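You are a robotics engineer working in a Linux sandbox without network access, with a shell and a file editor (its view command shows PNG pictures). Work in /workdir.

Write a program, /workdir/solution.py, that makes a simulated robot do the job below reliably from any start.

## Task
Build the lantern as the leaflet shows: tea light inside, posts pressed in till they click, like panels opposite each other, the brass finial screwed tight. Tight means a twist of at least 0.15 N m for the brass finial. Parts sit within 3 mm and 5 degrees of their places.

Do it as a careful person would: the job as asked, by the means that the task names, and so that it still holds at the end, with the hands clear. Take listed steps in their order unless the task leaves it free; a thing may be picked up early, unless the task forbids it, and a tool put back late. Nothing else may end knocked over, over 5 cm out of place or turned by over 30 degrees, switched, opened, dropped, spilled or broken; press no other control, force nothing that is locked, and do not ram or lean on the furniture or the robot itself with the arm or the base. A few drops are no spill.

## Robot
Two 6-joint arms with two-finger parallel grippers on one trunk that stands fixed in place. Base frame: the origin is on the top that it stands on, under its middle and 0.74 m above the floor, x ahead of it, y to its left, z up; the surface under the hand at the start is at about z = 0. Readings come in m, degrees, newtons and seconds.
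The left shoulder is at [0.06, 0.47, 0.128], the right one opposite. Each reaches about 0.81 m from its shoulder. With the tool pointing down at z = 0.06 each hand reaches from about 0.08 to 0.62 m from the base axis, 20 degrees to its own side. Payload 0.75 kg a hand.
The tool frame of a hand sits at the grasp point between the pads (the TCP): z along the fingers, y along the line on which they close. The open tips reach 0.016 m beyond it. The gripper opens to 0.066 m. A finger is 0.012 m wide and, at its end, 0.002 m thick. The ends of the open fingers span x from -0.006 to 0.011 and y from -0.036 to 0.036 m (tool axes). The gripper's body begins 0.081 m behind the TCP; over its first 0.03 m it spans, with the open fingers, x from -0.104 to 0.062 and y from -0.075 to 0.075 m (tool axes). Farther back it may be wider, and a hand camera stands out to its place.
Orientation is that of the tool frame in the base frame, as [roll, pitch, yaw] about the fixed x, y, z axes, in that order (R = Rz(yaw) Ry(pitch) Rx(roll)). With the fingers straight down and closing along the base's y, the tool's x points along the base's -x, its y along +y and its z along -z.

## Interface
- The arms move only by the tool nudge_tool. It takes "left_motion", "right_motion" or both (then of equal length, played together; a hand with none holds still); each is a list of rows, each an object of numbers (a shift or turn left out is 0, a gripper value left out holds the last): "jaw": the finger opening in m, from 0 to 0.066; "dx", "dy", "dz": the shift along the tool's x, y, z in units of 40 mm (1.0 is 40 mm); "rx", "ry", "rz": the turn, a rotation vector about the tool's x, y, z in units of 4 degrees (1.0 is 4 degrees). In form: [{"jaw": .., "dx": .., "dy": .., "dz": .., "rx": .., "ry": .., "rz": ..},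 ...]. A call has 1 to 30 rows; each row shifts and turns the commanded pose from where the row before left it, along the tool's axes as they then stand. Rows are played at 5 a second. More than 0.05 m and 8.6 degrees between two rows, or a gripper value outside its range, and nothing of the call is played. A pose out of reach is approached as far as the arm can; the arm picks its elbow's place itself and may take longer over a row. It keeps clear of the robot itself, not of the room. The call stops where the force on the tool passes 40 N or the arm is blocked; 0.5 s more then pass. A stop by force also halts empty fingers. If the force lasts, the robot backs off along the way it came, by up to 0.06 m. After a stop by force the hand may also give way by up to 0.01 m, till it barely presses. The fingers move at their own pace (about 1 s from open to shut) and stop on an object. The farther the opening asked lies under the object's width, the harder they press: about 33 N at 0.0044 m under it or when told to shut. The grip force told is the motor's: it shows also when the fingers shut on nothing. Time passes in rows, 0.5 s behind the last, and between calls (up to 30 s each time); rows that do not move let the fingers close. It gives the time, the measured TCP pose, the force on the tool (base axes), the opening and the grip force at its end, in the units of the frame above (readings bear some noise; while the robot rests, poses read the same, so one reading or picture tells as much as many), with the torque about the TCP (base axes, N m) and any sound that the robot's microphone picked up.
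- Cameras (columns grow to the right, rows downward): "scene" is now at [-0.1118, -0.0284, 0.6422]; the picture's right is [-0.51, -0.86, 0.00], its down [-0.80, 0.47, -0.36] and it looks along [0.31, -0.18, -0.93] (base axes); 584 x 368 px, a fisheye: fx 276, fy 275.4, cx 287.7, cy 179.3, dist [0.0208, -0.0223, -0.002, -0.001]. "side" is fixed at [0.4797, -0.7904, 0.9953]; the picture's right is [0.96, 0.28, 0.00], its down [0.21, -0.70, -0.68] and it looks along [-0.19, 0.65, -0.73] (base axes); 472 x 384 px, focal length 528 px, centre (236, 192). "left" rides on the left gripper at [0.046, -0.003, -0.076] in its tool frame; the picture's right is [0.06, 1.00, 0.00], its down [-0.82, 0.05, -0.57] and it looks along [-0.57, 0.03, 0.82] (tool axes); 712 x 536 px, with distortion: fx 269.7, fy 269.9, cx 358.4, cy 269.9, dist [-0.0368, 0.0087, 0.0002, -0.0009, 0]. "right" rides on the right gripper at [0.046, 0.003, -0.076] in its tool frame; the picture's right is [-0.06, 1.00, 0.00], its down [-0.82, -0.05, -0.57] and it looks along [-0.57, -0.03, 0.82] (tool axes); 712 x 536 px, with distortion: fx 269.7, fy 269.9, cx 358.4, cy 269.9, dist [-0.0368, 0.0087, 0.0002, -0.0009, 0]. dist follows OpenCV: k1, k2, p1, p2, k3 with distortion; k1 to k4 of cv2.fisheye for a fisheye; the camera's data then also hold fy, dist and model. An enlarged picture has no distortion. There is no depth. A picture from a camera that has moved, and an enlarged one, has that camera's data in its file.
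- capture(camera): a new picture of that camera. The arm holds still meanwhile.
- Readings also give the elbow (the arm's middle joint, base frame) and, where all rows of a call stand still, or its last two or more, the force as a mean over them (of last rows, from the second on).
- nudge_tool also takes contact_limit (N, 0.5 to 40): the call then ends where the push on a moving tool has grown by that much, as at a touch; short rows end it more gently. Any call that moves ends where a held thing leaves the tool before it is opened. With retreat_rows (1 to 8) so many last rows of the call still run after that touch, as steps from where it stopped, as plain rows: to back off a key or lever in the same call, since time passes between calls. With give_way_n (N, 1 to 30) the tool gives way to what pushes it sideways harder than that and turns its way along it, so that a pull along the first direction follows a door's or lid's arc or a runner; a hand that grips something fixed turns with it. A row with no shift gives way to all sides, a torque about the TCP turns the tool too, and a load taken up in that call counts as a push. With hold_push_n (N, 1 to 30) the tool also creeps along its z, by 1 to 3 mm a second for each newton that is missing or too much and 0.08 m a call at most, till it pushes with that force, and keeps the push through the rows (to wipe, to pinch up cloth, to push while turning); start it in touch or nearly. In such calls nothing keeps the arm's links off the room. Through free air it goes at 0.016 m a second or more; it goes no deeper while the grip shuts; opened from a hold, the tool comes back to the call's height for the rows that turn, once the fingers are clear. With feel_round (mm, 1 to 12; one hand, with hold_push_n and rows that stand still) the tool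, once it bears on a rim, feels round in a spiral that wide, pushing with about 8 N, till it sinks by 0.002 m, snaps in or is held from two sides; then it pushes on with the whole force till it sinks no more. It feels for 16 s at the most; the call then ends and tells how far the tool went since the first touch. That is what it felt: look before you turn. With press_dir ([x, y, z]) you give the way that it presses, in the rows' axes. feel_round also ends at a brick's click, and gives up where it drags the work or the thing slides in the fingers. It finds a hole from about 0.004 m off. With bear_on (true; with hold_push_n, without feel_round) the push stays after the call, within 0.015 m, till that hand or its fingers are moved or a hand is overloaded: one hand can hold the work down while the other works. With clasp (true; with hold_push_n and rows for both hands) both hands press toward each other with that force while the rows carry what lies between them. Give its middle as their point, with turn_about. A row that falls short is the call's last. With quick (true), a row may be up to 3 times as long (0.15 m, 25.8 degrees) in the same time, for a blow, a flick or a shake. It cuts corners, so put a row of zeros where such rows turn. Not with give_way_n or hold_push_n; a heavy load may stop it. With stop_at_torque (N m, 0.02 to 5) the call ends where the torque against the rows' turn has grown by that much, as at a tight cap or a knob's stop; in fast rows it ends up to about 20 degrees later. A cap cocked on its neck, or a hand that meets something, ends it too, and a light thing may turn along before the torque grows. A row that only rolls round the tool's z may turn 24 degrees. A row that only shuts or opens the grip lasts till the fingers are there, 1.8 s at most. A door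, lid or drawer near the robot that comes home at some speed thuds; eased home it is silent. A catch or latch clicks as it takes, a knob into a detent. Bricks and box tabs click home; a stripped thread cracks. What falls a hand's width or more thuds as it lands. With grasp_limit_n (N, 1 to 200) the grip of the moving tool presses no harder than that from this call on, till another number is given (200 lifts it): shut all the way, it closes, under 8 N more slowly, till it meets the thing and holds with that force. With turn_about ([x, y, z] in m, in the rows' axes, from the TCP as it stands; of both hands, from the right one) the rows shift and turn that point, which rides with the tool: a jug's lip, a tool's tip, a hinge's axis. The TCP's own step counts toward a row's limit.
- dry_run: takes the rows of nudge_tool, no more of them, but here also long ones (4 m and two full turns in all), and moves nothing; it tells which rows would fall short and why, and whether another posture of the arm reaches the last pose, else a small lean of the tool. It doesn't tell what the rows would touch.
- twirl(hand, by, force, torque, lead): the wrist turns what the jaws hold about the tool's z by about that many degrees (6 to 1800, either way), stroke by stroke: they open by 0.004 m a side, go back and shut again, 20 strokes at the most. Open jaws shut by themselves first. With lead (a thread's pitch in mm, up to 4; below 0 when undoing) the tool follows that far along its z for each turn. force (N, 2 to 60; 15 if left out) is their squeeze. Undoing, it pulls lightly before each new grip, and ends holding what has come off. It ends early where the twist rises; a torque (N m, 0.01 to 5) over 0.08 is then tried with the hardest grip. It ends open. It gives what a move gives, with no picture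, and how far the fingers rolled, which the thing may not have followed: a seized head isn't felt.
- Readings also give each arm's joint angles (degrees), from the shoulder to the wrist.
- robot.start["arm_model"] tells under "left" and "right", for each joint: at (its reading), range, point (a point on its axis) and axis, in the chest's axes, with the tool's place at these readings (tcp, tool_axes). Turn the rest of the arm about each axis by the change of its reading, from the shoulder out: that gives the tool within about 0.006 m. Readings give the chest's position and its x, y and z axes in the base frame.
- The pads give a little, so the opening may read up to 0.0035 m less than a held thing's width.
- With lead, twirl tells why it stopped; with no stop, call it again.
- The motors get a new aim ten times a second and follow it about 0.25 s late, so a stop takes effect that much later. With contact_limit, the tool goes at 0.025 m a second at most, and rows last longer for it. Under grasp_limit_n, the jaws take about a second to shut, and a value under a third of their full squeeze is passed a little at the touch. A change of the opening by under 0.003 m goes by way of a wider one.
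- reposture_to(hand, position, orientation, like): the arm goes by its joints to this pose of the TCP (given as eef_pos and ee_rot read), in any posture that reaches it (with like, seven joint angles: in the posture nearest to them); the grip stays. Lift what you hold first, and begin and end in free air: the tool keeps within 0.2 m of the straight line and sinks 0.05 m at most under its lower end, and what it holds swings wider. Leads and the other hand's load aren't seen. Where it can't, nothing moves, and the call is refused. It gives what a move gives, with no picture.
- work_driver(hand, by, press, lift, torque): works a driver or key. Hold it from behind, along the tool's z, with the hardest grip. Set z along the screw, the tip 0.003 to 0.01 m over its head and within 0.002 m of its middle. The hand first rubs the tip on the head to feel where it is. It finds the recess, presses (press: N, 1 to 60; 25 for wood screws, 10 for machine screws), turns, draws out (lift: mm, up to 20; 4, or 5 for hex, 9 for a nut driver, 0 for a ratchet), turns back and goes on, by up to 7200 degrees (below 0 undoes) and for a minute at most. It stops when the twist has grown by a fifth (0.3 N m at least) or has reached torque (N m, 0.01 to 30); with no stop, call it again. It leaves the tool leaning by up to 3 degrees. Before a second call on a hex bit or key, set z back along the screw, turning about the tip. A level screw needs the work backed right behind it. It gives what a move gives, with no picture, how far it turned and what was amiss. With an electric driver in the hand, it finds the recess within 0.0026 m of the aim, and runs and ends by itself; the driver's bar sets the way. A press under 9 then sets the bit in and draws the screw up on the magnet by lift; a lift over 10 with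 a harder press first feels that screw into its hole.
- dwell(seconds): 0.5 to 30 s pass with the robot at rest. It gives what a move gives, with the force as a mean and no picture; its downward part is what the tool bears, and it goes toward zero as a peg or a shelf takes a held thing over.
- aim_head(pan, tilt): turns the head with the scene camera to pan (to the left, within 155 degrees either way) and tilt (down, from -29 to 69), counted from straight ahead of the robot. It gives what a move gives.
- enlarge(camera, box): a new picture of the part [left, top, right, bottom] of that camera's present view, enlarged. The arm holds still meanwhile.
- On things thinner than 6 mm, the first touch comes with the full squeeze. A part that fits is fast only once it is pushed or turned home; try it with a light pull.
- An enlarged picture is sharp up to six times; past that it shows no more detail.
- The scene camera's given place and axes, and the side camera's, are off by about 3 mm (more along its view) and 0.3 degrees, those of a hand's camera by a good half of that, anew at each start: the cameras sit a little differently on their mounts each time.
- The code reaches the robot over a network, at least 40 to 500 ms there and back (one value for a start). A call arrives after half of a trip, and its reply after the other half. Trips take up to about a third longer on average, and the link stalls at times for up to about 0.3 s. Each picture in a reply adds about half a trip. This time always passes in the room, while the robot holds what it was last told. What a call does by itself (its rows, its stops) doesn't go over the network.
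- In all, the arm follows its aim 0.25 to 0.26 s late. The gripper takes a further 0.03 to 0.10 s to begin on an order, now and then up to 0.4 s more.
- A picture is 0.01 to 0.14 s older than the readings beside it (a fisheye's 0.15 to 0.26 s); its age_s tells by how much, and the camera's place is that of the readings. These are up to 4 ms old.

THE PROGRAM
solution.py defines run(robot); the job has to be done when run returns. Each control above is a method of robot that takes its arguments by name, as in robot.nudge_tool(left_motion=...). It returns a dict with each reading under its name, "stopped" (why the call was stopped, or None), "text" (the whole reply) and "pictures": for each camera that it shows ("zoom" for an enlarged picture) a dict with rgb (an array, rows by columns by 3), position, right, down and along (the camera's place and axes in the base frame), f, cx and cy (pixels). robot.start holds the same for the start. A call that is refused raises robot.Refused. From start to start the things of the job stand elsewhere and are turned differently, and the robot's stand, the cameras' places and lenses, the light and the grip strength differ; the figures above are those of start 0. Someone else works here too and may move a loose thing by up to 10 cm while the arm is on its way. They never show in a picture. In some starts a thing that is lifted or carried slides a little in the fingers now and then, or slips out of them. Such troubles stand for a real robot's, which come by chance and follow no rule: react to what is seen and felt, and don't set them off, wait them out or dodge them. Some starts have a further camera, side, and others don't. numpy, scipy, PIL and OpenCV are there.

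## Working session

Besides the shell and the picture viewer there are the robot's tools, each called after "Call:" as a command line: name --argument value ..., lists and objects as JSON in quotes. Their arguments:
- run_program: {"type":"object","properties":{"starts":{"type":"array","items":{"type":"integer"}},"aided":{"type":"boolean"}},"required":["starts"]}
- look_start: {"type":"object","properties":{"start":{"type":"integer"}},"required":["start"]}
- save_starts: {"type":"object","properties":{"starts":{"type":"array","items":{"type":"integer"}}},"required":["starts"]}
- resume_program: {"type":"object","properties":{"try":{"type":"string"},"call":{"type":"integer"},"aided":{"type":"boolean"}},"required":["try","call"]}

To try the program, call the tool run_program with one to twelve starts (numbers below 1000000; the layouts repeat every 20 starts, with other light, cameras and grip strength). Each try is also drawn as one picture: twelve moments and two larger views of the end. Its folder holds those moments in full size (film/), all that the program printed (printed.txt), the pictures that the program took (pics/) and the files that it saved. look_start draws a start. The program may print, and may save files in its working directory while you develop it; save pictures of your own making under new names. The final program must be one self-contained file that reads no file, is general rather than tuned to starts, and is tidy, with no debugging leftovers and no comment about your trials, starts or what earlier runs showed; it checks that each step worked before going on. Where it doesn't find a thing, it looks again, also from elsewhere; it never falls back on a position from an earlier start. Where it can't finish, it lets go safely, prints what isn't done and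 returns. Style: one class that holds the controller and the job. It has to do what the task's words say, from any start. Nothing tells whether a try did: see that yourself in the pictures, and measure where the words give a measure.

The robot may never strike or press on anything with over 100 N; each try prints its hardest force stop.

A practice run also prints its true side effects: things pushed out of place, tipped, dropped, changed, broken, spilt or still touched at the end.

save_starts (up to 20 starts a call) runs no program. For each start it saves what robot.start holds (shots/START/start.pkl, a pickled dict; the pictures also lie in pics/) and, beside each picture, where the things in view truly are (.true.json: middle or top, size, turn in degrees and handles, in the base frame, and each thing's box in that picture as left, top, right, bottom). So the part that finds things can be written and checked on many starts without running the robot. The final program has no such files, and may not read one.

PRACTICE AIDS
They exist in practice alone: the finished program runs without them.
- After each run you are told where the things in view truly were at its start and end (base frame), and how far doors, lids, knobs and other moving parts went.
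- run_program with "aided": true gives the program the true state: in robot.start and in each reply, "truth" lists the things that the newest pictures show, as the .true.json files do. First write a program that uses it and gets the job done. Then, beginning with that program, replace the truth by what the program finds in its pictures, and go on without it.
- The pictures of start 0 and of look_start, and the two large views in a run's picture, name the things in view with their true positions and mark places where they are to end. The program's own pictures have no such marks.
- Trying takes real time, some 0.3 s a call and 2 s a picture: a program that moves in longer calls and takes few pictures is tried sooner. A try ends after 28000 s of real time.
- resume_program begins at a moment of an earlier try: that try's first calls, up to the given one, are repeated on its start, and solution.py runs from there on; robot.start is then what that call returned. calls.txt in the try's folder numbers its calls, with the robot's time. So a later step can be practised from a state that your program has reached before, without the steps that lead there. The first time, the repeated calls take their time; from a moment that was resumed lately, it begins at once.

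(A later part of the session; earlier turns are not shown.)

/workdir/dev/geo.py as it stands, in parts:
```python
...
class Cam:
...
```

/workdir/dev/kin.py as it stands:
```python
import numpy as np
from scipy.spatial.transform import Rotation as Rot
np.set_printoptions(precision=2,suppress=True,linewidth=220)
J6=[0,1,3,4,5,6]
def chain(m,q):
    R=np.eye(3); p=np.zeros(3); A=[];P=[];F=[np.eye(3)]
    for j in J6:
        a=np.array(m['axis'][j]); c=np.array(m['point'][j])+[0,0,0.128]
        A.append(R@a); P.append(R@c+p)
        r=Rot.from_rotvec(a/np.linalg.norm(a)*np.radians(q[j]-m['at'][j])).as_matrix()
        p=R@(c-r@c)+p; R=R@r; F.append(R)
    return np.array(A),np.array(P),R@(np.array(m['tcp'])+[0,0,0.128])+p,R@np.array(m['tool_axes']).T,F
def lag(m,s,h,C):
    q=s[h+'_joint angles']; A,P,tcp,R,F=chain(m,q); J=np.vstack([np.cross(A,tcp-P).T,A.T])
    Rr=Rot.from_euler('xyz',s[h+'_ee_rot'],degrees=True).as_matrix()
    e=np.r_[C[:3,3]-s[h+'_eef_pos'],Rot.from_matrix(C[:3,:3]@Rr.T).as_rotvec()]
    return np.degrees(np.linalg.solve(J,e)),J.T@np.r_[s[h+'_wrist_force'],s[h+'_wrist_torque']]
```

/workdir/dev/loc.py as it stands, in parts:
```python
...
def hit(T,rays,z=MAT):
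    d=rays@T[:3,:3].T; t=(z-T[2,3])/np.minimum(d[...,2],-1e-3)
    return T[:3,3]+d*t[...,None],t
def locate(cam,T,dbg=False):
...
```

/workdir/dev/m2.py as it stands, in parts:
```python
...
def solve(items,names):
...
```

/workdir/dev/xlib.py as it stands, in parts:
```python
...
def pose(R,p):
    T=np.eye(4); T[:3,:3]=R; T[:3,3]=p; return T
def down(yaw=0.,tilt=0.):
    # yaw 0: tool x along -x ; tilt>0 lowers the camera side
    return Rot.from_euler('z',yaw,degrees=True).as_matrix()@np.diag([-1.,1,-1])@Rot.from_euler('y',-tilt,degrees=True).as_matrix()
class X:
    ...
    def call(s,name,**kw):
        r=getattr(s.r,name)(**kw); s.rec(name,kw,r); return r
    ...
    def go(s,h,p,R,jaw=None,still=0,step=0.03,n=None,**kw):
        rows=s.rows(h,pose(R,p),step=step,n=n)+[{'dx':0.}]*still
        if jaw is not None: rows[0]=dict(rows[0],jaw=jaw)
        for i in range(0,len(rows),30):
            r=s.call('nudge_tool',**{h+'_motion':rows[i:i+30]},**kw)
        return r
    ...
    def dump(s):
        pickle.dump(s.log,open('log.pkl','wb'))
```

```bash
cd /workdir; cat > dev/m3.py <<'E'
import sys,glob,copy; sys.path.insert(0,'dev')
from loc import *
np.set_printoptions(precision=2,suppress=True,linewidth=220)
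out,_=pickle.load(open('out/k1.pkl','rb')); L=[l for l in pickle.load(open('runs/004_start1/log.pkl','rb')) if l['name']=='capture']
items=[]
for l,o in zip(L,out):
    c=Cam(l['r']['pictures'][o['h']]); T=o['T'].copy(); T[:3,3]-=[0.215,0.005,0]; T,i=locate(c,T); items.append((c,T,i['uv'],0 if o['h']=='left' else 1))
C=pickle.load(open('out/c5.pkl','rb'))
for n in ('062','071','078','085','092','122'):
    c=C[n+'_zoom']; T,i=locate(c,c.T); items.append((c,T,i['uv'],2))
names=['f','fy','cx','cy']; N=29+58; H=0;g=0
for c,T,uv,grp in items:
    P,t=hit(T,c.ray(uv)); wrap=lambda x:(x+0.005)%0.01-0.005
    e2=wrap(P[:,:2]-[0,0.005]); ax=np.argmin(abs(e2),1); i=np.arange(len(uv)); k=abs(e2).max(1)>0.0015
    idx=np.where(ax==0,np.round((P[:,0]+0.09)/0.01),29+np.round((P[:,1]+0.285)/0.01)).astype(int)
    k&=(abs(P[:,0]-0.05)<0.142)&(abs(P[:,1])<0.287)
    e=e2[i,ax]; r=c.ray(uv); D=r@T[:3,:3].T
    Gd=np.eye(3)[ax]; Gd[:,2]=-D[i,ax]/D[:,2]; J=np.hstack([Gd,np.cross(D*t[:,None],Gd)]); sc=np.linalg.norm(Gd,axis=1)*t/c.f
    K=np.zeros((len(uv),N+12)); K[i,np.clip(idx,0,N-1)]=-1e-3
    for j,n in enumerate(names):
        d=copy.copy(c); setattr(d,n,getattr(d,n)+1e-3); K[:,N+4*grp+j]=(hit(T,d.ray(uv))[0]-P)[i,ax]/1e-3
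    w=(k/sc/np.sqrt(1+(e/sc/0.4)**2))[:,None]; J=J*w; K=K*w; e=e*w[:,0]
    Q=np.linalg.qr(J)[0]; K-=Q@(Q.T@K); e=e-Q@(Q.T@e); H=H+K.T@K; g=g+K.T@e
x=-np.linalg.solve(H+np.eye(N+12)*0.1,g)
print(x[:29]); print(x[29:N]); print(x[N:].reshape(3,4))
print(np.polyfit(np.arange(29)*10,x[:29],1)*1000,np.polyfit(np.arange(58)*10,x[29:N],1)*1000)
E
python3 dev/m3.py
```

```text
[ 3.97  3.62  3.39  2.97  2.86  2.55  2.29  2.02  1.55  1.42  1.13  0.85  0.59  0.16  0.06 -0.28 -0.57 -0.76 -1.25 -1.36 -1.64 -1.92 -1.91 -2.66 -2.8  -3.09 -3.36 -3.65 -4.19]
[ 7.5   7.24  6.66  6.74  6.53  6.03  5.97  5.45  5.24  5.2   4.85  4.48  4.15  4.1   3.87  3.76  3.34  2.93  2.85  2.41  2.27  1.89  1.58  1.67  1.11  0.9   0.86  0.17  0.1  -0.02 -0.52 -0.65 -1.08 -1.31 -1.34 -1.59
 -1.99 -2.33 -2.43 -2.8  -2.92 -3.3  -3.65 -3.68 -4.1  -4.38 -4.57 -5.01 -5.   -5.29 -5.71 -5.59 -6.3  -6.44 -6.4  -6.83 -7.09 -7.52]
[[ 0.03 -0.06 -0.44 -0.19]
 [-0.64 -0.59 -0.35 -1.13]
 [-0.62  1.22 -0.27 -2.92]]
[ -28.15 3940.68] [ -26.08 7433.04]
```

```bash
cd /workdir; cat >> dev/m3.py <<'E'
v=np.zeros(N+12); v[29:N]=np.arange(58)-28.5
x=-np.linalg.solve(H+np.eye(N+12)*0.1+1e6*np.outer(v,v),g)
print(x[:29]); print(x[29:N]); print(x[N:].reshape(3,4))
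print(np.polyfit(np.arange(29)*10,x[:29],1)*1000,np.polyfit(np.arange(58)*10,x[29:N],1)*1000)
E
python3 dev/m3.py | tail -8
```

```text
[ -28.15 3940.68] [ -26.08 7433.04]
[ 0.33  0.24  0.27  0.1   0.26  0.21  0.21  0.2  -0.02  0.12  0.09  0.07  0.07 -0.1   0.06 -0.02 -0.05  0.02 -0.21 -0.06 -0.07 -0.1   0.18 -0.32 -0.19 -0.23 -0.24 -0.27 -0.55]
[ 0.07  0.07 -0.26  0.09  0.15 -0.1   0.1  -0.16 -0.11  0.11  0.03 -0.08 -0.15  0.06  0.09  0.25  0.09 -0.07  0.11 -0.07  0.06 -0.07 -0.11  0.24 -0.06 -0.01  0.21 -0.23 -0.03  0.12 -0.13  0.   -0.17 -0.14  0.1   0.11
 -0.04 -0.11  0.05 -0.06  0.08 -0.04 -0.13  0.1  -0.06 -0.08 -0.   -0.19  0.09  0.05 -0.11  0.29 -0.18 -0.06  0.26  0.09  0.08 -0.09]
[[ 0.03 -0.07 -0.45 -0.19]
 [-0.66 -0.6  -0.36 -1.16]
 [-0.63  1.25 -0.28 -2.99]]
[ -2.13 297.97] [-0. -0.]
```

```bash
cd /workdir; python3 - <<'E'
import json,glob
for s in range(20):
    T={}
    for f in sorted(glob.glob(f'shots/{s}/pics/*.true.json')):
        for t in json.load(open(f))['things']:
            if 'size' in t: T[(t['name'],tuple(t['centre']))]=t
    for t in T.values():
        if t['tilt']>0 and 'panel' not in t['name']: print(s,{k:v for k,v in t.items() if k!='box'})
        if s in (2,3) and ('tray' in t['name'] or 'leaf' in t['name']): print(s,t)
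E
cat > dev/e3.py <<'E'
def run(robot):
    x=X(robot); AM=robot.start['arm_model']; t0=time.time(); H=('left','right')
    P={'left':pose(down(-90,30),[0.27,0.06,0.2]),'right':pose(down(30,0),[0.30,-0.2,0.2])}
    x.call('nudge_tool',**{h+'_motion':x.rows(h,P[h],n=20) for h in H})
    Js={}
    for h in H:
        A,Pt,tcp,R,F=chain(AM[h],x.last[h+'_joint angles']); Js[h]=np.vstack([np.cross(A,tcp-Pt).T,A.T])
    def play(seq,tag):
        kw={}
        for h in H:
            rows=[]
            for dq in seq:
                e=Js[h]@np.radians(np.ones(6)*dq); rows+=x.rows(h,pose(Rot.from_rotvec(e[3:]).as_matrix()@P[h][:3,:3],P[h][:3,3]+e[:3]),n=1)
            kw[h+'_motion']=rows
        x.call('nudge_tool',**kw); x.log[-1]['tag']=tag; x.log[-1]['seq']=seq
    sg=np.array([1,-1,1,1,1,1.])
    play([-2*sg],'pre')
    for a in list(np.arange(-1.8,0.61,0.15))+list(np.arange(0.3,-1.81,-0.15)): play([a*sg],'stair')
    for k in range(2):
      for s in (1,-1):
        for name,amps,rep in (('fast',np.linspace(1.3,0.2,12),1),('slow',np.linspace(1.0,0.2,8),2)):
            play([s*2*sg]*2,'pre')
            play([a*(-1)**(i+1)*s*sg for i,a in enumerate(amps) for _ in range(rep)]+[0*sg],name)
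    print(time.time()-t0)
    x.call('aim_head',pan=0,tilt=50)
    x.call('nudge_tool',left_motion=x.rows('left',pose(down(-90,45),[0.27,0.12,0.2]),n=15),right_motion=x.rows('right',pose(down(0,0),[0.27,-0.1,0.18]),n=15))
    x.call('capture',camera='left'); x.call('enlarge',camera='scene',box=[190,60,400,270])
    x.go('right',[0.27,-0.1,0.18],down(90),jaw=0.02)
    x.call('capture',camera='left'); x.call('enlarge',camera='scene',box=[190,60,400,270])
    x.call('nudge_tool',**{h+'_motion':x.rows(h,pose(down(-s*60),[0.25,s*0.36,0.25]),n=15) for h,s in zip(H,(1,-1))})
    x.call('aim_head',pan=0,tilt=62)
    x.call('enlarge',camera='scene',box=[150,40,430,320])
    x.call('enlarge',camera='scene',box=[250,130,370,250])
    x.dump()
E
cat dev/xlib.py dev/kin.py dev/e3.py > solution.py
```

```text
3 {'name': 'lantern leaflet', 'centre': [0.575, -0.045, 0.133], 'size': [0.42, 0.193, 0.265], 'yaw': -90.0, 'tilt': 0, 'foot_top_z': [0.0, 0.265], 'box': [0, 37, 212, 273]}
6 {'name': 'battery tea light', 'centre': [0.15, -0.075, 0.025], 'size': [0.038, 0.038, 0.04], 'yaw': -85.0, 'tilt': 20, 'foot_top_z': [-0.001, 0.051]}
7 {'name': 'copper roof step', 'centre': [0.2, -0.097, 0.012], 'size': [0.042, 0.042, 0.012], 'yaw': -68.0, 'tilt': 13, 'foot_top_z': [0.0, 0.024]}
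7 {'name': 'brass finial', 'centre': [0.177, -0.157, 0.009], 'size': [0.024, 0.024, 0.036], 'yaw': 98.0, 'tilt': 116, 'foot_top_z': [-0.011, 0.029]}
9 {'name': 'battery tea light', 'centre': [0.149, -0.069, 0.025], 'size': [0.038, 0.038, 0.04], 'yaw': -149.0, 'tilt': 19, 'foot_top_z': [-0.003, 0.052]}
10 {'name': 'battery tea light', 'centre': [0.148, -0.052, 0.024], 'size': [0.038, 0.038, 0.04], 'yaw': -45.0, 'tilt': 18, 'foot_top_z': [-0.003, 0.052]}
10 {'name': 'lantern roof', 'centre': [0.183, 0.325, 0.035], 'size': [0.124, 0.124, 0.057], 'yaw': 95.0, 'tilt': 6, 'foot_top_z': [0.0, 0.07]}
12 {'name': 'battery tea light', 'centre': [0.098, 0.114, 0.024], 'size': [0.038, 0.038, 0.04], 'yaw': -135.0, 'tilt': 18, 'foot_top_z': [-0.003, 0.052]}
12 {'name': 'copper roof step', 'centre': [0.113, -0.173, 0.015], 'size': [0.042, 0.042, 0.012], 'yaw': -53.0, 'tilt': 18, 'foot_top_z': [0.0, 0.029]}
13 {'name': 'black roof step', 'centre': [0.153, -0.01, 0.012], 'size': [0.028, 0.028, 0.012], 'yaw': -51.0, 'tilt': 17, 'foot_top_z': [0.0, 0.023]}
16 {'name': 'brass finial', 'centre': [0.075, 0.021, 0.009], 'size': [0.024, 0.024, 0.036], 'yaw': 36.0, 'tilt': 116, 'foot_top_z': [-0.014, 0.031]}
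18 {'name': 'battery tea light', 'centre': [0.05, 0.203, 0.025], 'size': [0.038, 0.038, 0.04], 'yaw': 64.0, 'tilt': 20, 'foot_top_z': [-0.003, 0.052]}
```

Call:
run_program --starts '[7,16,9]' --aided true

```text
start 7: the program crashed; ended at 31 s after 35 calls; force stops 0; side effects: none; picture: runs/006_start7/film.png
truly, at the start (base frame, m): battery tea light middle [0.336, 0.116, 0.029], turned -64.0 degrees; copper tree panel middle [0.258, -0.2, 0.061], turned -90.0 degrees; gold sunburst panel middle [0.31, -0.2, 0.061], turned -90.0 degrees; copper tree panel middle [0.362, -0.2, 0.061], turned -90.0 degrees; gold sunburst panel middle [0.414, -0.2, 0.061], turned -90.0 degrees; lantern roof middle [0.437, 0.227, 0.038], turned -87.0 degrees; copper roof step middle [0.2, -0.097, 0.012], turned -68.0 degrees; black roof step middle [0.235, 0.107, 0.015], turned 38.0 degrees; grooved post middle [0.265, 0.175, 0.071], turned -90.0 degrees; grooved post middle [0.32, 0.175, 0.071], turned -90.0 degrees; grooved post middle [0.265, 0.23, 0.071], turned -90.0 degrees; grooved post middle [0.32, 0.23, 0.071], turned -90.0 degrees; brass finial middle [0.177, -0.157, 0.009], turned 98.0 degrees; lantern base middle [0.315, 0.005, 0.02], turned -90.0 degrees; lantern project board middle [0.365, 0.005, 0.015], turned -90.0 degrees; lantern leaflet middle [0.625, 0.005, 0.133], turned -90.0 degrees
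truly, at the end (base frame, m): battery tea light middle [0.336, 0.116, 0.029], turned -64.0 degrees; copper tree panel middle [0.258, -0.2, 0.061], turned -90.0 degrees; gold sunburst panel middle [0.31, -0.2, 0.061], turned -90.0 degrees; copper tree panel middle [0.362, -0.2, 0.061], turned -90.0 degrees; gold sunburst panel middle [0.414, -0.2, 0.061], turned -90.0 degrees; lantern roof middle [0.437, 0.227, 0.038], turned -87.0 degrees; copper roof step middle [0.2, -0.097, 0.012], turned -68.0 degrees; black roof step middle [0.235, 0.107, 0.015], turned 38.0 degrees; grooved post middle [0.265, 0.175, 0.071], turned -90.0 degrees; grooved post middle [0.32, 0.175, 0.071], turned -90.0 degrees; grooved post middle [0.265, 0.23, 0.071], turned -90.0 degrees; grooved post middle [0.32, 0.23, 0.071], turned -90.0 degrees; brass finial middle [0.177, -0.157, 0.009], turned 98.0 degrees; lantern base middle [0.315, 0.005, 0.02], turned -90.0 degrees; lantern project board middle [0.365, 0.005, 0.015], turned -90.0 degrees; blue t-shirt middle [0.459, -0.409, 0.038]
Traceback (most recent call last):
  File "solution.py", line 79, in run
    play([s*2*sg]*2,'pre')
    ~~~~^^^^^^^^^^^^^^^^^^
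  File "solution.py", line 72, in play
    x.call('nudge_tool',**kw); x.log[-1]['tag']=tag; x.log[-1]['seq']=seq
    ~~~~~~^^^^^^^^^^^^^^^^^^^
  File "solution.py", line 18, in call
    r=getattr(s.r,name)(**kw); s.rec(name,kw,r); return r
Refused: row 1 steps farther than a row can; nothing moved

start 16: the program crashed; ended at 32 s after 35 calls; force stops 0; side effects: none; picture: runs/006_start16/film.png
truly, at the start (base frame, m): battery tea light middle [0.218, 0.335, 0.029], turned -122.0 degrees; copper tree panel middle [0.158, -0.15, 0.061], turned -90.0 degrees; gold sunburst panel middle [0.21, -0.15, 0.061], turned -90.0 degrees; copper tree panel middle [0.262, -0.15, 0.061], turned -90.0 degrees; gold sunburst panel middle [0.314, -0.15, 0.061], turned -90.0 degrees; lantern roof middle [0.337, 0.277, 0.038], turned -87.0 degrees; copper roof step middle [0.172, -0.051, 0.015], turned -97.0 degrees; black roof step middle [0.393, 0.157, 0.015], turned -22.0 degrees; grooved post middle [0.165, 0.225, 0.071], turned -90.0 degrees; grooved post middle [0.22, 0.225, 0.071], turned -90.0 degrees; grooved post middle [0.165, 0.28, 0.071], turned -90.0 degrees; grooved post middle [0.22, 0.28, 0.071], turned -90.0 degrees; brass finial middle [0.075, 0.021, 0.009], turned 36.0 degrees; lantern project board middle [0.265, 0.055, 0.015], turned -90.0 degrees; lantern base middle [0.215, 0.055, 0.02], turned -90.0 degrees; red t-shirt middle [0.35, 0.479, 0.039]
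truly, at the end (base frame, m): battery tea light middle [0.218, 0.335, 0.029], turned -122.0 degrees; copper tree panel middle [0.158, -0.15, 0.061], turned -90.0 degrees; gold sunburst panel middle [0.21, -0.15, 0.061], turned -90.0 degrees; copper tree panel middle [0.262, -0.15, 0.061], turned -90.0 degrees; gold sunburst panel middle [0.314, -0.15, 0.061], turned -90.0 degrees; lantern roof middle [0.337, 0.277, 0.038], turned -87.0 degrees; copper roof step middle [0.172, -0.051, 0.015], turned -97.0 degrees; black roof step middle [0.393, 0.157, 0.015], turned -22.0 degrees; grooved post middle [0.165, 0.225, 0.071], turned -90.0 degrees; grooved post middle [0.22, 0.225, 0.071], turned -90.0 degrees; grooved post middle [0.165, 0.28, 0.071], turned -90.0 degrees; grooved post middle [0.22, 0.28, 0.071], turned -90.0 degrees; brass finial middle [0.075, 0.021, 0.009], turned 36.0 degrees; lantern project board middle [0.265, 0.055, 0.015], turned -90.0 degrees; lantern base middle [0.215, 0.055, 0.02], turned -90.0 degrees; blue t-shirt middle [0.359, -0.36, 0.038]
Traceback (most recent call last):
  File "solution.py", line 79, in run
    play([s*2*sg]*2,'pre')
    ~~~~^^^^^^^^^^^^^^^^^^
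  File "solution.py", line 72, in play
    x.call('nudge_tool',**kw); x.log[-1]['tag']=tag; x.log[-1]['seq']=seq
    ~~~~~~^^^^^^^^^^^^^^^^^^^
  File "solution.py", line 18, in call
    r=getattr(s.r,name)(**kw); s.rec(name,kw,r); return r
Refused: row 1 steps farther than a row can; nothing moved

start 9: the program crashed; ended at 39 s after 35 calls; force stops 0; side effects: none; picture: runs/006_start9/film.png
truly, at the start (base frame, m): battery tea light middle [0.149, -0.069, 0.025], turned -149.0 degrees; copper tree panel middle [0.208, -0.15, 0.061], turned -90.0 degrees; gold sunburst panel middle [0.26, -0.15, 0.061], turned -90.0 degrees; copper tree panel middle [0.312, -0.15, 0.061], turned -90.0 degrees; gold sunburst panel middle [0.364, -0.15, 0.061], turned -90.0 degrees; lantern roof middle [0.37, 0.252, 0.038], turned -1.0 degrees; copper roof step middle [0.438, 0.062, 0.015], turned -1.0 degrees; black roof step middle [0.203, 0.334, 0.015], turned 51.0 degrees; grooved post middle [0.215, 0.225, 0.071], turned -90.0 degrees; grooved post middle [0.27, 0.225, 0.071], turned -90.0 degrees; grooved post middle [0.215, 0.28, 0.071], turned -90.0 degrees; grooved post middle [0.27, 0.28, 0.071], turned -90.0 degrees; brass finial middle [0.451, -0.191, 0.027], turned 152.0 degrees; lantern base middle [0.265, 0.055, 0.02], turned -90.0 degrees; lantern project board middle [0.315, 0.055, 0.015], turned -90.0 degrees; lantern leaflet middle [0.581, 0.068, 0.133], turned -90.0 degrees
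truly, at the end (base frame, m): battery tea light middle [0.149, -0.069, 0.025], turned -149.0 degrees; copper tree panel middle [0.208, -0.15, 0.061], turned -90.0 degrees; gold sunburst panel middle [0.26, -0.15, 0.061], turned -90.0 degrees; copper tree panel middle [0.312, -0.15, 0.061], turned -90.0 degrees; gold sunburst panel middle [0.364, -0.15, 0.061], turned -90.0 degrees; lantern roof middle [0.37, 0.252, 0.038], turned -1.0 degrees; copper roof step middle [0.438, 0.062, 0.015], turned -1.0 degrees; black roof step middle [0.203, 0.334, 0.015], turned 51.0 degrees; grooved post middle [0.215, 0.225, 0.071], turned -90.0 degrees; grooved post middle [0.27, 0.225, 0.071], turned -90.0 degrees; grooved post middle [0.215, 0.28, 0.071], turned -90.0 degrees; grooved post middle [0.27, 0.28, 0.071], turned -90.0 degrees; brass finial middle [0.451, -0.191, 0.027], turned 152.0 degrees; lantern base middle [0.265, 0.055, 0.02], turned -90.0 degrees; lantern project board middle [0.315, 0.055, 0.015], turned -90.0 degrees; blue t-shirt middle [0.409, -0.36, 0.038]
Traceback (most recent call last):
  File "solution.py", line 79, in run
    play([s*2*sg]*2,'pre')
    ~~~~^^^^^^^^^^^^^^^^^^
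  File "solution.py", line 72, in play
    x.call('nudge_tool',**kw); x.log[-1]['tag']=tag; x.log[-1]['seq']=seq
    ~~~~~~^^^^^^^^^^^^^^^^^^^
  File "solution.py", line 18, in call
    r=getattr(s.r,name)(**kw); s.rec(name,kw,r); return r
Refused: row 1 steps farther than a row can; nothing moved
```

```bash
cd /workdir; ls -la runs/00[678]*/log.pkl; cat runs/00[678]*/printed.txt
```

```text
Traceback (most recent call last):
  File "solution.py", line 79, in run
    play([s*2*sg]*2,'pre')
    ~~~~^^^^^^^^^^^^^^^^^^
  File "solution.py", line 72, in play
    x.call('nudge_tool',**kw); x.log[-1]['tag']=tag; x.log[-1]['seq']=seq
    ~~~~~~^^^^^^^^^^^^^^^^^^^
  File "solution.py", line 18, in call
    r=getattr(s.r,name)(**kw); s.rec(name,kw,r); return r
Refused: row 1 steps farther than a row can; nothing moved
Traceback (most recent call last):
  File "solution.py", line 79, in run
    play([s*2*sg]*2,'pre')
    ~~~~^^^^^^^^^^^^^^^^^^
  File "solution.py", line 72, in play
    x.call('nudge_tool',**kw); x.log[-1]['tag']=tag; x.log[-1]['seq']=seq
    ~~~~~~^^^^^^^^^^^^^^^^^^^
  File "solution.py", line 18, in call
    r=getattr(s.r,name)(**kw); s.rec(name,kw,r); return r
Refused: row 1 steps farther than a row can; nothing moved
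Traceback (most recent call last):
  File "solution.py", line 79, in run
    play([s*2*sg]*2,'pre')
    ~~~~^^^^^^^^^^^^^^^^^^
  File "solution.py", line 72, in play
    x.call('nudge_tool',**kw); x.log[-1]['tag']=tag; x.log[-1]['seq']=seq
    ~~~~~~^^^^^^^^^^^^^^^^^^^
  File "solution.py", line 18, in call
    r=getattr(s.r,name)(**kw); s.rec(name,kw,r); return r
Refused: row 1 steps farther than a row can; nothing movedls: cannot access 'runs/00[678]*/log.pkl': No such file or directory
```

```bash
cd /workdir; sed -i 's/P\[h\]\[:3,3\]+e\[:3\]),n=1)/P[h][:3,3]+e[:3]),n=2 if tag=="pre" else 1)/' dev/e3.py; sed -i 's/^    sg=np.array.*/    sg=np.array([1,-1,1,-1,1,1.])/' dev/e3.py; cat dev/xlib.py dev/kin.py dev/e3.py > solution.py
```

```text
(no output)
```

Call:
run_program --starts '[7,16,9,10]' --aided true

```text
start 7: the program ran to its end; ended at 84 s after 61 calls; force stops 0; side effects: none; picture: runs/007_start7/film.png
truly, at the start (base frame, m): battery tea light middle [0.336, 0.116, 0.029], turned -64.0 degrees; copper tree panel middle [0.258, -0.2, 0.061], turned -90.0 degrees; gold sunburst panel middle [0.31, -0.2, 0.061], turned -90.0 degrees; copper tree panel middle [0.362, -0.2, 0.061], turned -90.0 degrees; gold sunburst panel middle [0.414, -0.2, 0.061], turned -90.0 degrees; lantern roof middle [0.437, 0.227, 0.038], turned -87.0 degrees; copper roof step middle [0.2, -0.097, 0.012], turned -68.0 degrees; black roof step middle [0.235, 0.107, 0.015], turned 38.0 degrees; grooved post middle [0.265, 0.175, 0.071], turned -90.0 degrees; grooved post middle [0.32, 0.175, 0.071], turned -90.0 degrees; grooved post middle [0.265, 0.23, 0.071], turned -90.0 degrees; grooved post middle [0.32, 0.23, 0.071], turned -90.0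 degrees; brass finial middle [0.177, -0.157, 0.009], turned 98.0 degrees; lantern base middle [0.315, 0.005, 0.02], turned -90.0 degrees; lantern project board middle [0.365, 0.005, 0.015], turned -90.0 degrees; lantern leaflet middle [0.625, 0.005, 0.133], turned -90.0 degrees
truly, at the end (base frame, m): battery tea light middle [0.336, 0.116, 0.029], turned -64.0 degrees; copper tree panel middle [0.258, -0.2, 0.061], turned -90.0 degrees; gold sunburst panel middle [0.31, -0.2, 0.061], turned -90.0 degrees; copper tree panel middle [0.362, -0.2, 0.061], turned -90.0 degrees; gold sunburst panel middle [0.414, -0.2, 0.061], turned -90.0 degrees; lantern roof middle [0.437, 0.227, 0.038], turned -87.0 degrees; copper roof step middle [0.2, -0.097, 0.012], turned -68.0 degrees; black roof step middle [0.235, 0.107, 0.015], turned 38.0 degrees; grooved post middle [0.265, 0.175, 0.071], turned -90.0 degrees; grooved post middle [0.32, 0.175, 0.071], turned -90.0 degrees; grooved post middle [0.265, 0.23, 0.071], turned -90.0 degrees; grooved post middle [0.32, 0.23, 0.071], turned -90.0 degrees; brass finial middle [0.177, -0.157, 0.009], turned 98.0 degrees; red t-shirt middle [0.45, 0.429, 0.039]; blue t-shirt middle [0.459, -0.409, 0.038]; white shirt tray middle [0.455, 0.425, 0.025], turned -90.0 degrees
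93.31528639793396

start 16: the program ran to its end; ended at 86 s after 61 calls; force stops 0; side effects: none; picture: runs/007_start16/film.png
truly, at the start (base frame, m): battery tea light middle [0.218, 0.335, 0.029], turned -122.0 degrees; copper tree panel middle [0.158, -0.15, 0.061], turned -90.0 degrees; gold sunburst panel middle [0.21, -0.15, 0.061], turned -90.0 degrees; copper tree panel middle [0.262, -0.15, 0.061], turned -90.0 degrees; gold sunburst panel middle [0.314, -0.15, 0.061], turned -90.0 degrees; lantern roof middle [0.337, 0.277, 0.038], turned -87.0 degrees; copper roof step middle [0.172, -0.051, 0.015], turned -97.0 degrees; black roof step middle [0.393, 0.157, 0.015], turned -22.0 degrees; grooved post middle [0.165, 0.225, 0.071], turned -90.0 degrees; grooved post middle [0.22, 0.225, 0.071], turned -90.0 degrees; grooved post middle [0.165, 0.28, 0.071], turned -90.0 degrees; grooved post middle [0.22, 0.28, 0.071], turned -90.0 degrees; brass finial middle [0.075, 0.021, 0.009], turned 36.0 degrees; lantern project board middle [0.265, 0.055, 0.015], turned -90.0 degrees; lantern base middle [0.215, 0.055, 0.02], turned -90.0 degrees; red t-shirt middle [0.35, 0.479, 0.039]
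truly, at the end (base frame, m): battery tea light middle [0.218, 0.335, 0.029], turned -122.0 degrees; copper tree panel middle [0.158, -0.15, 0.061], turned -90.0 degrees; gold sunburst panel middle [0.21, -0.15, 0.061], turned -90.0 degrees; copper tree panel middle [0.262, -0.15, 0.061], turned -90.0 degrees; gold sunburst panel middle [0.314, -0.15, 0.061], turned -90.0 degrees; lantern roof middle [0.337, 0.277, 0.038], turned -87.0 degrees; copper roof step middle [0.172, -0.051, 0.015], turned -97.0 degrees; black roof step middle [0.393, 0.157, 0.015], turned -22.0 degrees; grooved post middle [0.165, 0.225, 0.071], turned -90.0 degrees; grooved post middle [0.22, 0.225, 0.071], turned -90.0 degrees; grooved post middle [0.165, 0.28, 0.071], turned -90.0 degrees; grooved post middle [0.22, 0.28, 0.071], turned -90.0 degrees; brass finial middle [0.075, 0.021, 0.009], turned 36.0 degrees; blue t-shirt middle [0.359, -0.36, 0.038]; red t-shirt middle [0.35, 0.479, 0.039]; grey shirt tray middle [0.355, -0.365, 0.025], turned -90.0 degrees
98.3702404499054

start 9: the program ran to its end; ended at 98 s after 61 calls; force stops 0; side effects: none; picture: runs/007_start9/film.png
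truly, at the start (base frame, m): battery tea light middle [0.149, -0.069, 0.025], turned -149.0 degrees; copper tree panel middle [0.208, -0.15, 0.061], turned -90.0 degrees; gold sunburst panel middle [0.26, -0.15, 0.061], turned -90.0 degrees; copper tree panel middle [0.312, -0.15, 0.061], turned -90.0 degrees; gold sunburst panel middle [0.364, -0.15, 0.061], turned -90.0 degrees; lantern roof middle [0.37, 0.252, 0.038], turned -1.0 degrees; copper roof step middle [0.438, 0.062, 0.015], turned -1.0 degrees; black roof step middle [0.203, 0.334, 0.015], turned 51.0 degrees; grooved post middle [0.215, 0.225, 0.071], turned -90.0 degrees; grooved post middle [0.27, 0.225, 0.071], turned -90.0 degrees; grooved post middle [0.215, 0.28, 0.071], turned -90.0 degrees; grooved post middle [0.27, 0.28, 0.071], turned -90.0 degrees; brass finial middle [0.451, -0.191, 0.027], turned 152.0 degrees; lantern base middle [0.265, 0.055, 0.02], turned -90.0 degrees; lantern project board middle [0.315, 0.055, 0.015], turned -90.0 degrees; lantern leaflet middle [0.581, 0.068, 0.133], turned -90.0 degrees
truly, at the end (base frame, m): battery tea light middle [0.149, -0.069, 0.025], turned -149.0 degrees; copper tree panel middle [0.208, -0.15, 0.061], turned -90.0 degrees; gold sunburst panel middle [0.26, -0.15, 0.061], turned -90.0 degrees; copper tree panel middle [0.312, -0.15, 0.061], turned -90.0 degrees; gold sunburst panel middle [0.364, -0.15, 0.061], turned -90.0 degrees; lantern roof middle [0.37, 0.252, 0.038], turned -1.0 degrees; copper roof step middle [0.438, 0.062, 0.015], turned -1.0 degrees; black roof step middle [0.203, 0.334, 0.015], turned 51.0 degrees; grooved post middle [0.215, 0.225, 0.071], turned -90.0 degrees; grooved post middle [0.27, 0.225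, 0.071], turned -90.0 degrees; grooved post middle [0.215, 0.28, 0.071], turned -90.0 degrees; grooved post middle [0.27, 0.28, 0.071], turned -90.0 degrees; brass finial middle [0.451, -0.191, 0.027], turned 152.0 degrees; blue t-shirt middle [0.409, -0.36, 0.038]; grey shirt tray middle [0.405, -0.365, 0.025], turned -90.0 degrees; red t-shirt middle [0.4, 0.479, 0.039]
107.97802448272705

start 10: the program ran to its end; ended at 85 s after 61 calls; force stops 0; side effects: none; picture: runs/007_start10/film.png
truly, at the start (base frame, m): battery tea light middle [0.148, -0.052, 0.024], turned -45.0 degrees; copper tree panel middle [0.208, -0.2, 0.061], turned -90.0 degrees; gold sunburst panel middle [0.26, -0.2, 0.061], turned -90.0 degrees; copper tree panel middle [0.312, -0.2, 0.061], turned -90.0 degrees; gold sunburst panel middle [0.364, -0.2, 0.061], turned -90.0 degrees; lantern roof middle [0.183, 0.325, 0.035], turned 95.0 degrees; copper roof step middle [0.43, 0.011, 0.015], turned -18.0 degrees; black roof step middle [0.242, 0.108, 0.015], turned 177.0 degrees; grooved post middle [0.215, 0.175, 0.071], turned -90.0 degrees; grooved post middle [0.27, 0.175, 0.071], turned -90.0 degrees; grooved post middle [0.215, 0.23, 0.071], turned -90.0 degrees; grooved post middle [0.27, 0.23, 0.071], turned -90.0 degrees; brass finial middle [0.392, -0.067, 0.027], turned -72.0 degrees; lantern project board middle [0.315, 0.005, 0.015], turned -90.0 degrees; lantern base middle [0.265, 0.005, 0.02], turned -90.0 degrees; lantern leaflet middle [0.575, 0.005, 0.133], turned -90.0 degrees
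truly, at the end (base frame, m): battery tea light middle [0.148, -0.052, 0.024], turned -45.0 degrees; copper tree panel middle [0.208, -0.2, 0.061], turned -90.0 degrees; gold sunburst panel middle [0.26, -0.2, 0.061], turned -90.0 degrees; copper tree panel middle [0.312, -0.2, 0.061], turned -90.0 degrees; gold sunburst panel middle [0.364, -0.2, 0.061], turned -90.0 degrees; lantern roof middle [0.183, 0.325, 0.035], turned 95.0 degrees; copper roof step middle [0.43, 0.011, 0.015], turned -18.0 degrees; black roof step middle [0.242, 0.108, 0.015], turned 177.0 degrees; grooved post middle [0.215, 0.175, 0.071], turned -90.0 degrees; grooved post middle [0.27, 0.175, 0.071], turned -90.0 degrees; grooved post middle [0.215, 0.23, 0.071], turned -90.0 degrees; grooved post middle [0.27, 0.23, 0.071], turned -90.0 degrees; brass finial middle [0.392, -0.067, 0.027], turned -72.0 degrees; red t-shirt middle [0.4, 0.429, 0.039]; blue t-shirt middle [0.409, -0.41, 0.038]; grey shirt tray middle [0.405, -0.415, 0.025], turned -90.0 degrees
93.49999475479126
```

```bash
cd /workdir; ls -la runs/007*/log.pkl; cat runs/007*/printed.txt
```

```text
-rw-r--r-- 1 agent agent 10225140 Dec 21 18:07 runs/007_start10/log.pkl
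-rw-r--r-- 1 agent agent 10225446 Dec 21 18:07 runs/007_start16/log.pkl
-rw-r--r-- 1 agent agent 10225290 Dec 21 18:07 runs/007_start7/log.pkl
-rw-r--r-- 1 agent agent 10225456 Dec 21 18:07 runs/007_start9/log.pkl
93.49999475479126
98.3702404499054
93.31528639793396
107.97802448272705
```

```bash
cd /workdir; python3 -c "import matplotlib; print(matplotlib.__version__)"; cat > dev/k4.py <<'E'
import pickle,sys,cv2; sys.path.insert(0,'dev')
from kin import *
img=np.full((8*170,6*260,3),255,np.uint8); row=0
for s in (7,16,9,10):
    L=pickle.load(open(f'runs/007_start{s}/log.pkl','rb')); AM=L[0]['r']['arm_model']
    for h in('left','right'):
        S=[l for l in L if l.get('tag')=='stair']; res=[]
        def prec(l):
            st=l['state']; q=np.array(st[h+'_joint angles']); A,P,tcp,R,F=chain(AM[h],q)
            Rr=Rot.from_euler('xyz',st[h+'_ee_rot'],degrees=True).as_matrix()
            J=np.vstack([np.cross(A,tcp-P).T*1e4,A.T*573,np.eye(6)*573,np.cross(A,P[2]-P).T*[1,1,0,0,0,0]*1e4])
            e=np.r_[(st[h+'_eef_pos']-tcp)*1e4,Rot.from_matrix(Rr@R.T).as_rotvec()*573,np.zeros(6),(st[h+'_elbow']-P[2])*1e4*0]
            return q[J6]+np.degrees(np.linalg.lstsq(J[:12],e[:12],rcond=None)[0])
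        Q=np.array([prec(l) for l in S]); C=np.array([l['seq'][-1] for l in S])
        q0=np.mean([prec(l)+lag(AM[h],l['state'],h,l['cmd'][h])[0]-l['seq'][-1] for l in S],0)
        for j in range(6):
            sg=np.sign(-C[0,j]); o=np.array([260*j+180,170*row+50])
            pts=(np.c_[C[:,j]*sg,-(Q[:,j]-q0[j])*sg]*[70,55]+o).astype(np.int32)
            cv2.line(img,tuple(o+[-140,110]),tuple(o+[56,-44]),(200,200,200)); cv2.polylines(img,[pts],False,(0,0,255))
            for p in pts: cv2.circle(img,tuple(p),2,(0,0,0),-1)
        row+=1
        for t in ('fast','slow'):
            print(s,h,t,*[(np.array(l['state'][h+'_eef_pos'])-l['cmd'][h][:3,3])*1e3 for l in L if l.get('tag')==t])
cv2.imwrite('out/a.png',img)
E
python3 dev/k4.py
```

```text
7 left fast [ 0.   2.6 -1.4] [-0.2 -0.2 -1.6] [-0.2  1.8  1.5] [ 0.7  1.4 -1.4]
7 left slow [ 1.6  0.9 -1.1] [-0.3  1.7 -1.1] [ 0.   2.3 -1.2] [ 2.1  1.5 -2. ]
7 right fast [-0.3 -0.9 -2.5] [-0.6 -1.7 -1. ] [-0.8 -0.1 -3.1] [-1.2 -0.4 -2.6]
7 right slow [ 0.6  0.  -1.8] [ 0.7 -0.5 -1. ] [ 1.4 -0.1 -2.4] [-1.2 -0.1 -1.6]
16 left fast [ 0.   1.9 -4.2] [ 0.4  1.2 -7.1] [ 0.3  2.6 -5.7] [ 1.6  2.7 -7.9]
16 left slow [ 0.8  1.6 -6.4] [ 0.9  0.9 -5.6] [ 0.8  2.3 -5.6] [ 0.4  2.  -6.6]
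16 right fast [-1.2 -1.4  0.5] [-0.3 -1.1 -0.6] [-0.9 -2.3 -0.3] [-0.7 -1.4 -0.7]
16 right slow [-0.4 -1.5 -0.6] [-1.1 -1.2 -0.1] [-1.  -2.6 -0.8] [-0.9 -1.3 -0.3]
9 left fast [-1.1  1.3 -1.1] [ 0.9  0.3 -2.6] [-0.6  1.4 -0.5] [ 0.3  0.3 -1.9]
9 left slow [ 0.2  2.3 -2.2] [ 0.   0.5 -3.1] [ 0.6  1.3 -1.7] [-0.1  0.8 -1.2]
9 right fast [-0.2 -1.1 -0.1] [-0.5 -0.8 -1.2] [-0.5 -1.3 -0.5] [-0.2 -0.3 -0.5]
9 right slow [ 0.1 -0.7 -0.9] [-0.4  0.1 -1.3] [ 0.1 -1.   0.2] [-0.3 -0.3 -1.3]
10 left fast [-0.3  2.1 -0.7] [-1.7  2.4 -1.7] [ 0.8  1.9 -4.2] [-1.   2.8 -2.5]
10 left slow [ 1.4  1.  -2.5] [ 1.2  0.9 -2.4] [ 0.7  0.7 -4.2] [-0.8  1.4 -1.5]
10 right fast [-0.4  0.2 -0.2] [-0.7 -1.5 -0.2] [-0.2 -0.4 -1.2] [-0.7 -0.1 -2.6]
10 right slow [-0.1 -0.8 -1.7] [-0.5  0.9 -0.6] [-2.2 -1.9 -2.2] [-0.6  0.5 -2.6]Traceback (most recent call last):
  File "<string>", line 1, in <module>
    import matplotlib; print(matplotlib.__version__)
    ^^^^^^^^^^^^^^^^^
ModuleNotFoundError: No module named 'matplotlib'
```

View /workdir/out/a.png

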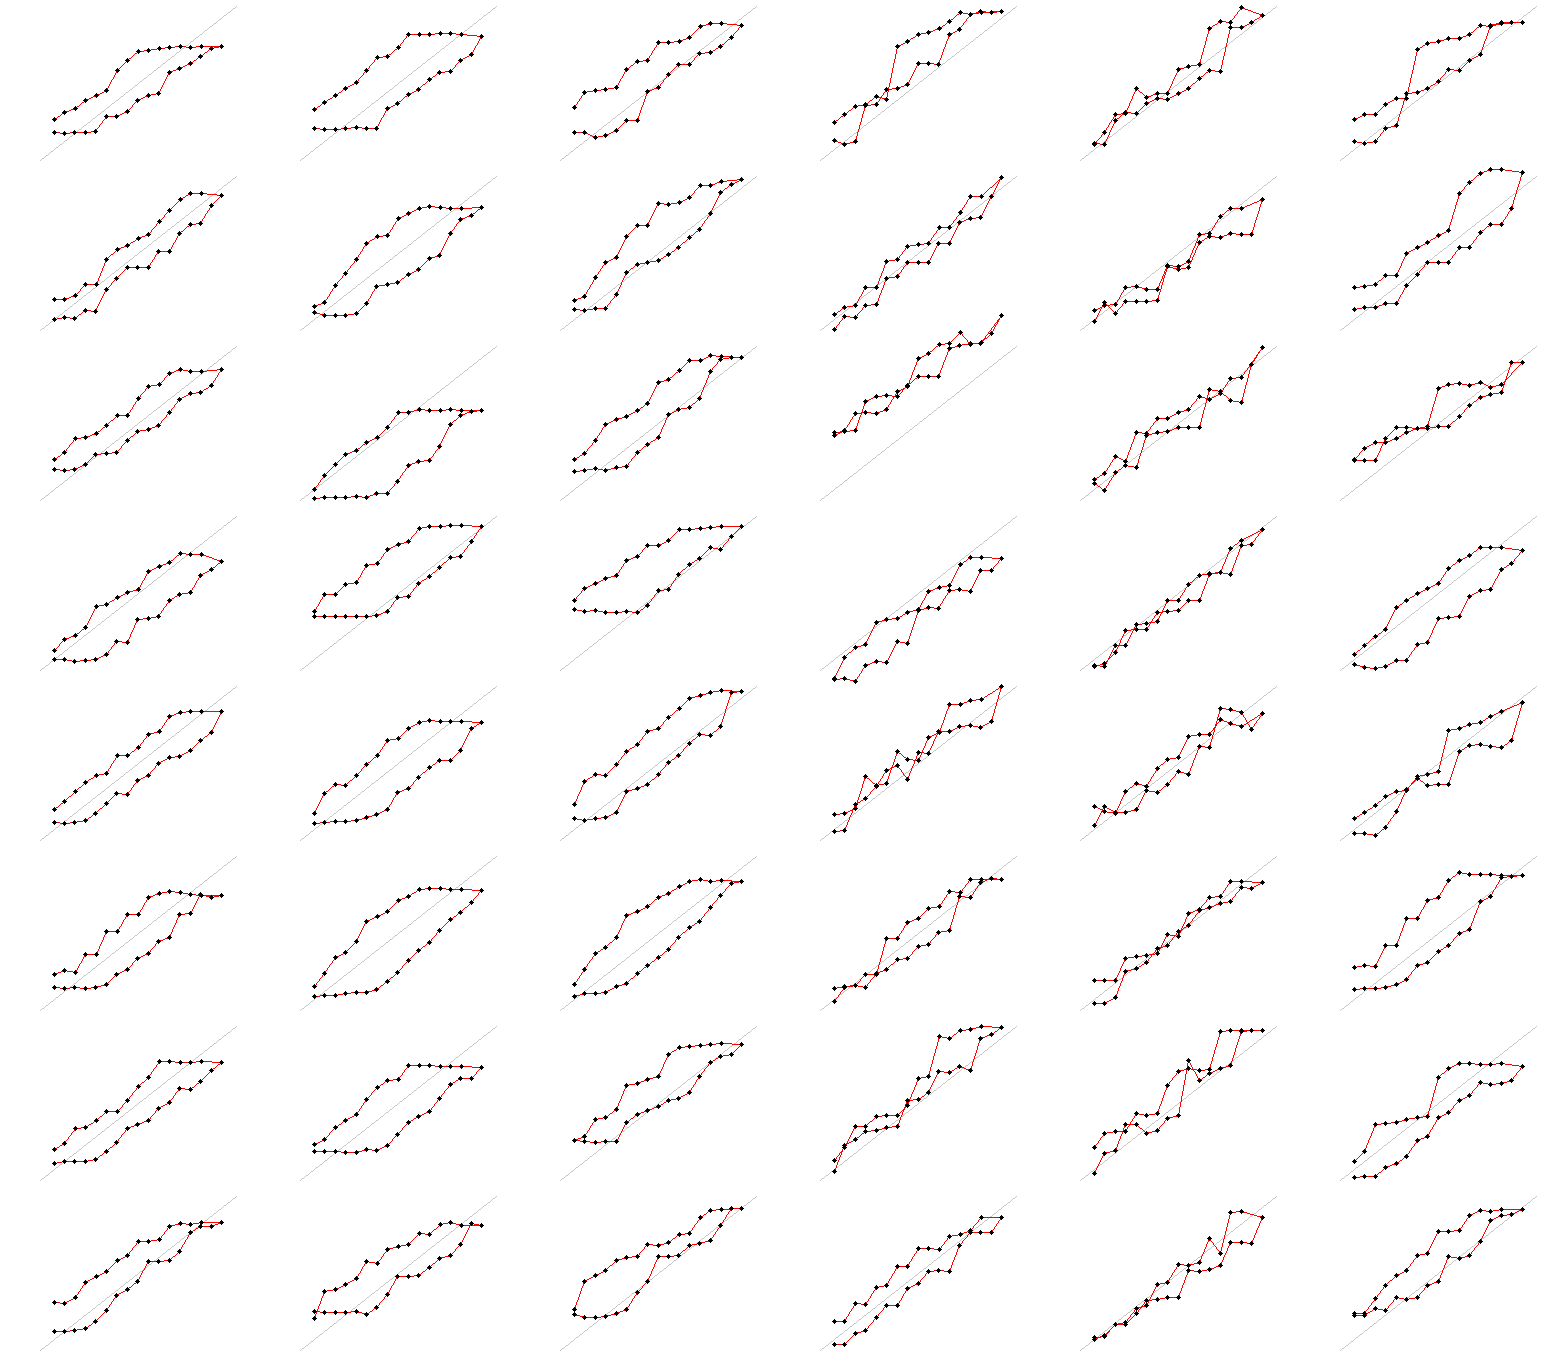

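```bash
cd /workdir; ls runs/007_start16/pics/*.png | xargs -n1 basename | tr '\n' ' '; python3 -c "
import cv2,numpy as np,glob
f=sorted(glob.glob('runs/007_start16/pics/0[1-9]*.png'))
a=[cv2.imread(x) for x in f]
p=lambda i,w:cv2.copyMakeBorder(i,0,584-i.shape[0],0,w-i.shape[1],0)
g=lambda i:(255*(i/255.)**0.6).astype(np.uint8)
cv2.imwrite('out/a.png',g(np.vstack([np.hstack([p(a[0][::-1,::-1],712),p(a[1],584)]),np.hstack([p(a[2][::-1,::-1],712),p(a[3],584)])])))
b=[]
for s in (7,16,9,10):
    f=sorted(glob.glob(f'runs/007_start{s}/pics/0[1-9]*.png')); b.append([cv2.imread(x) for x in f[-2:]])
cv2.imwrite('out/b.png',np.vstack([np.hstack([b[0][0],b[0][1],b[1][1]]),np.hstack([b[1][0],b[2][0],b[3][0]])]))
"
```

```text
000_left.png 000_right.png 000_scene.png 000_side.png 065_left.png 066_zoom.png 069_left.png 070_zoom.png 074_zoom.png 075_zoom.png 
```

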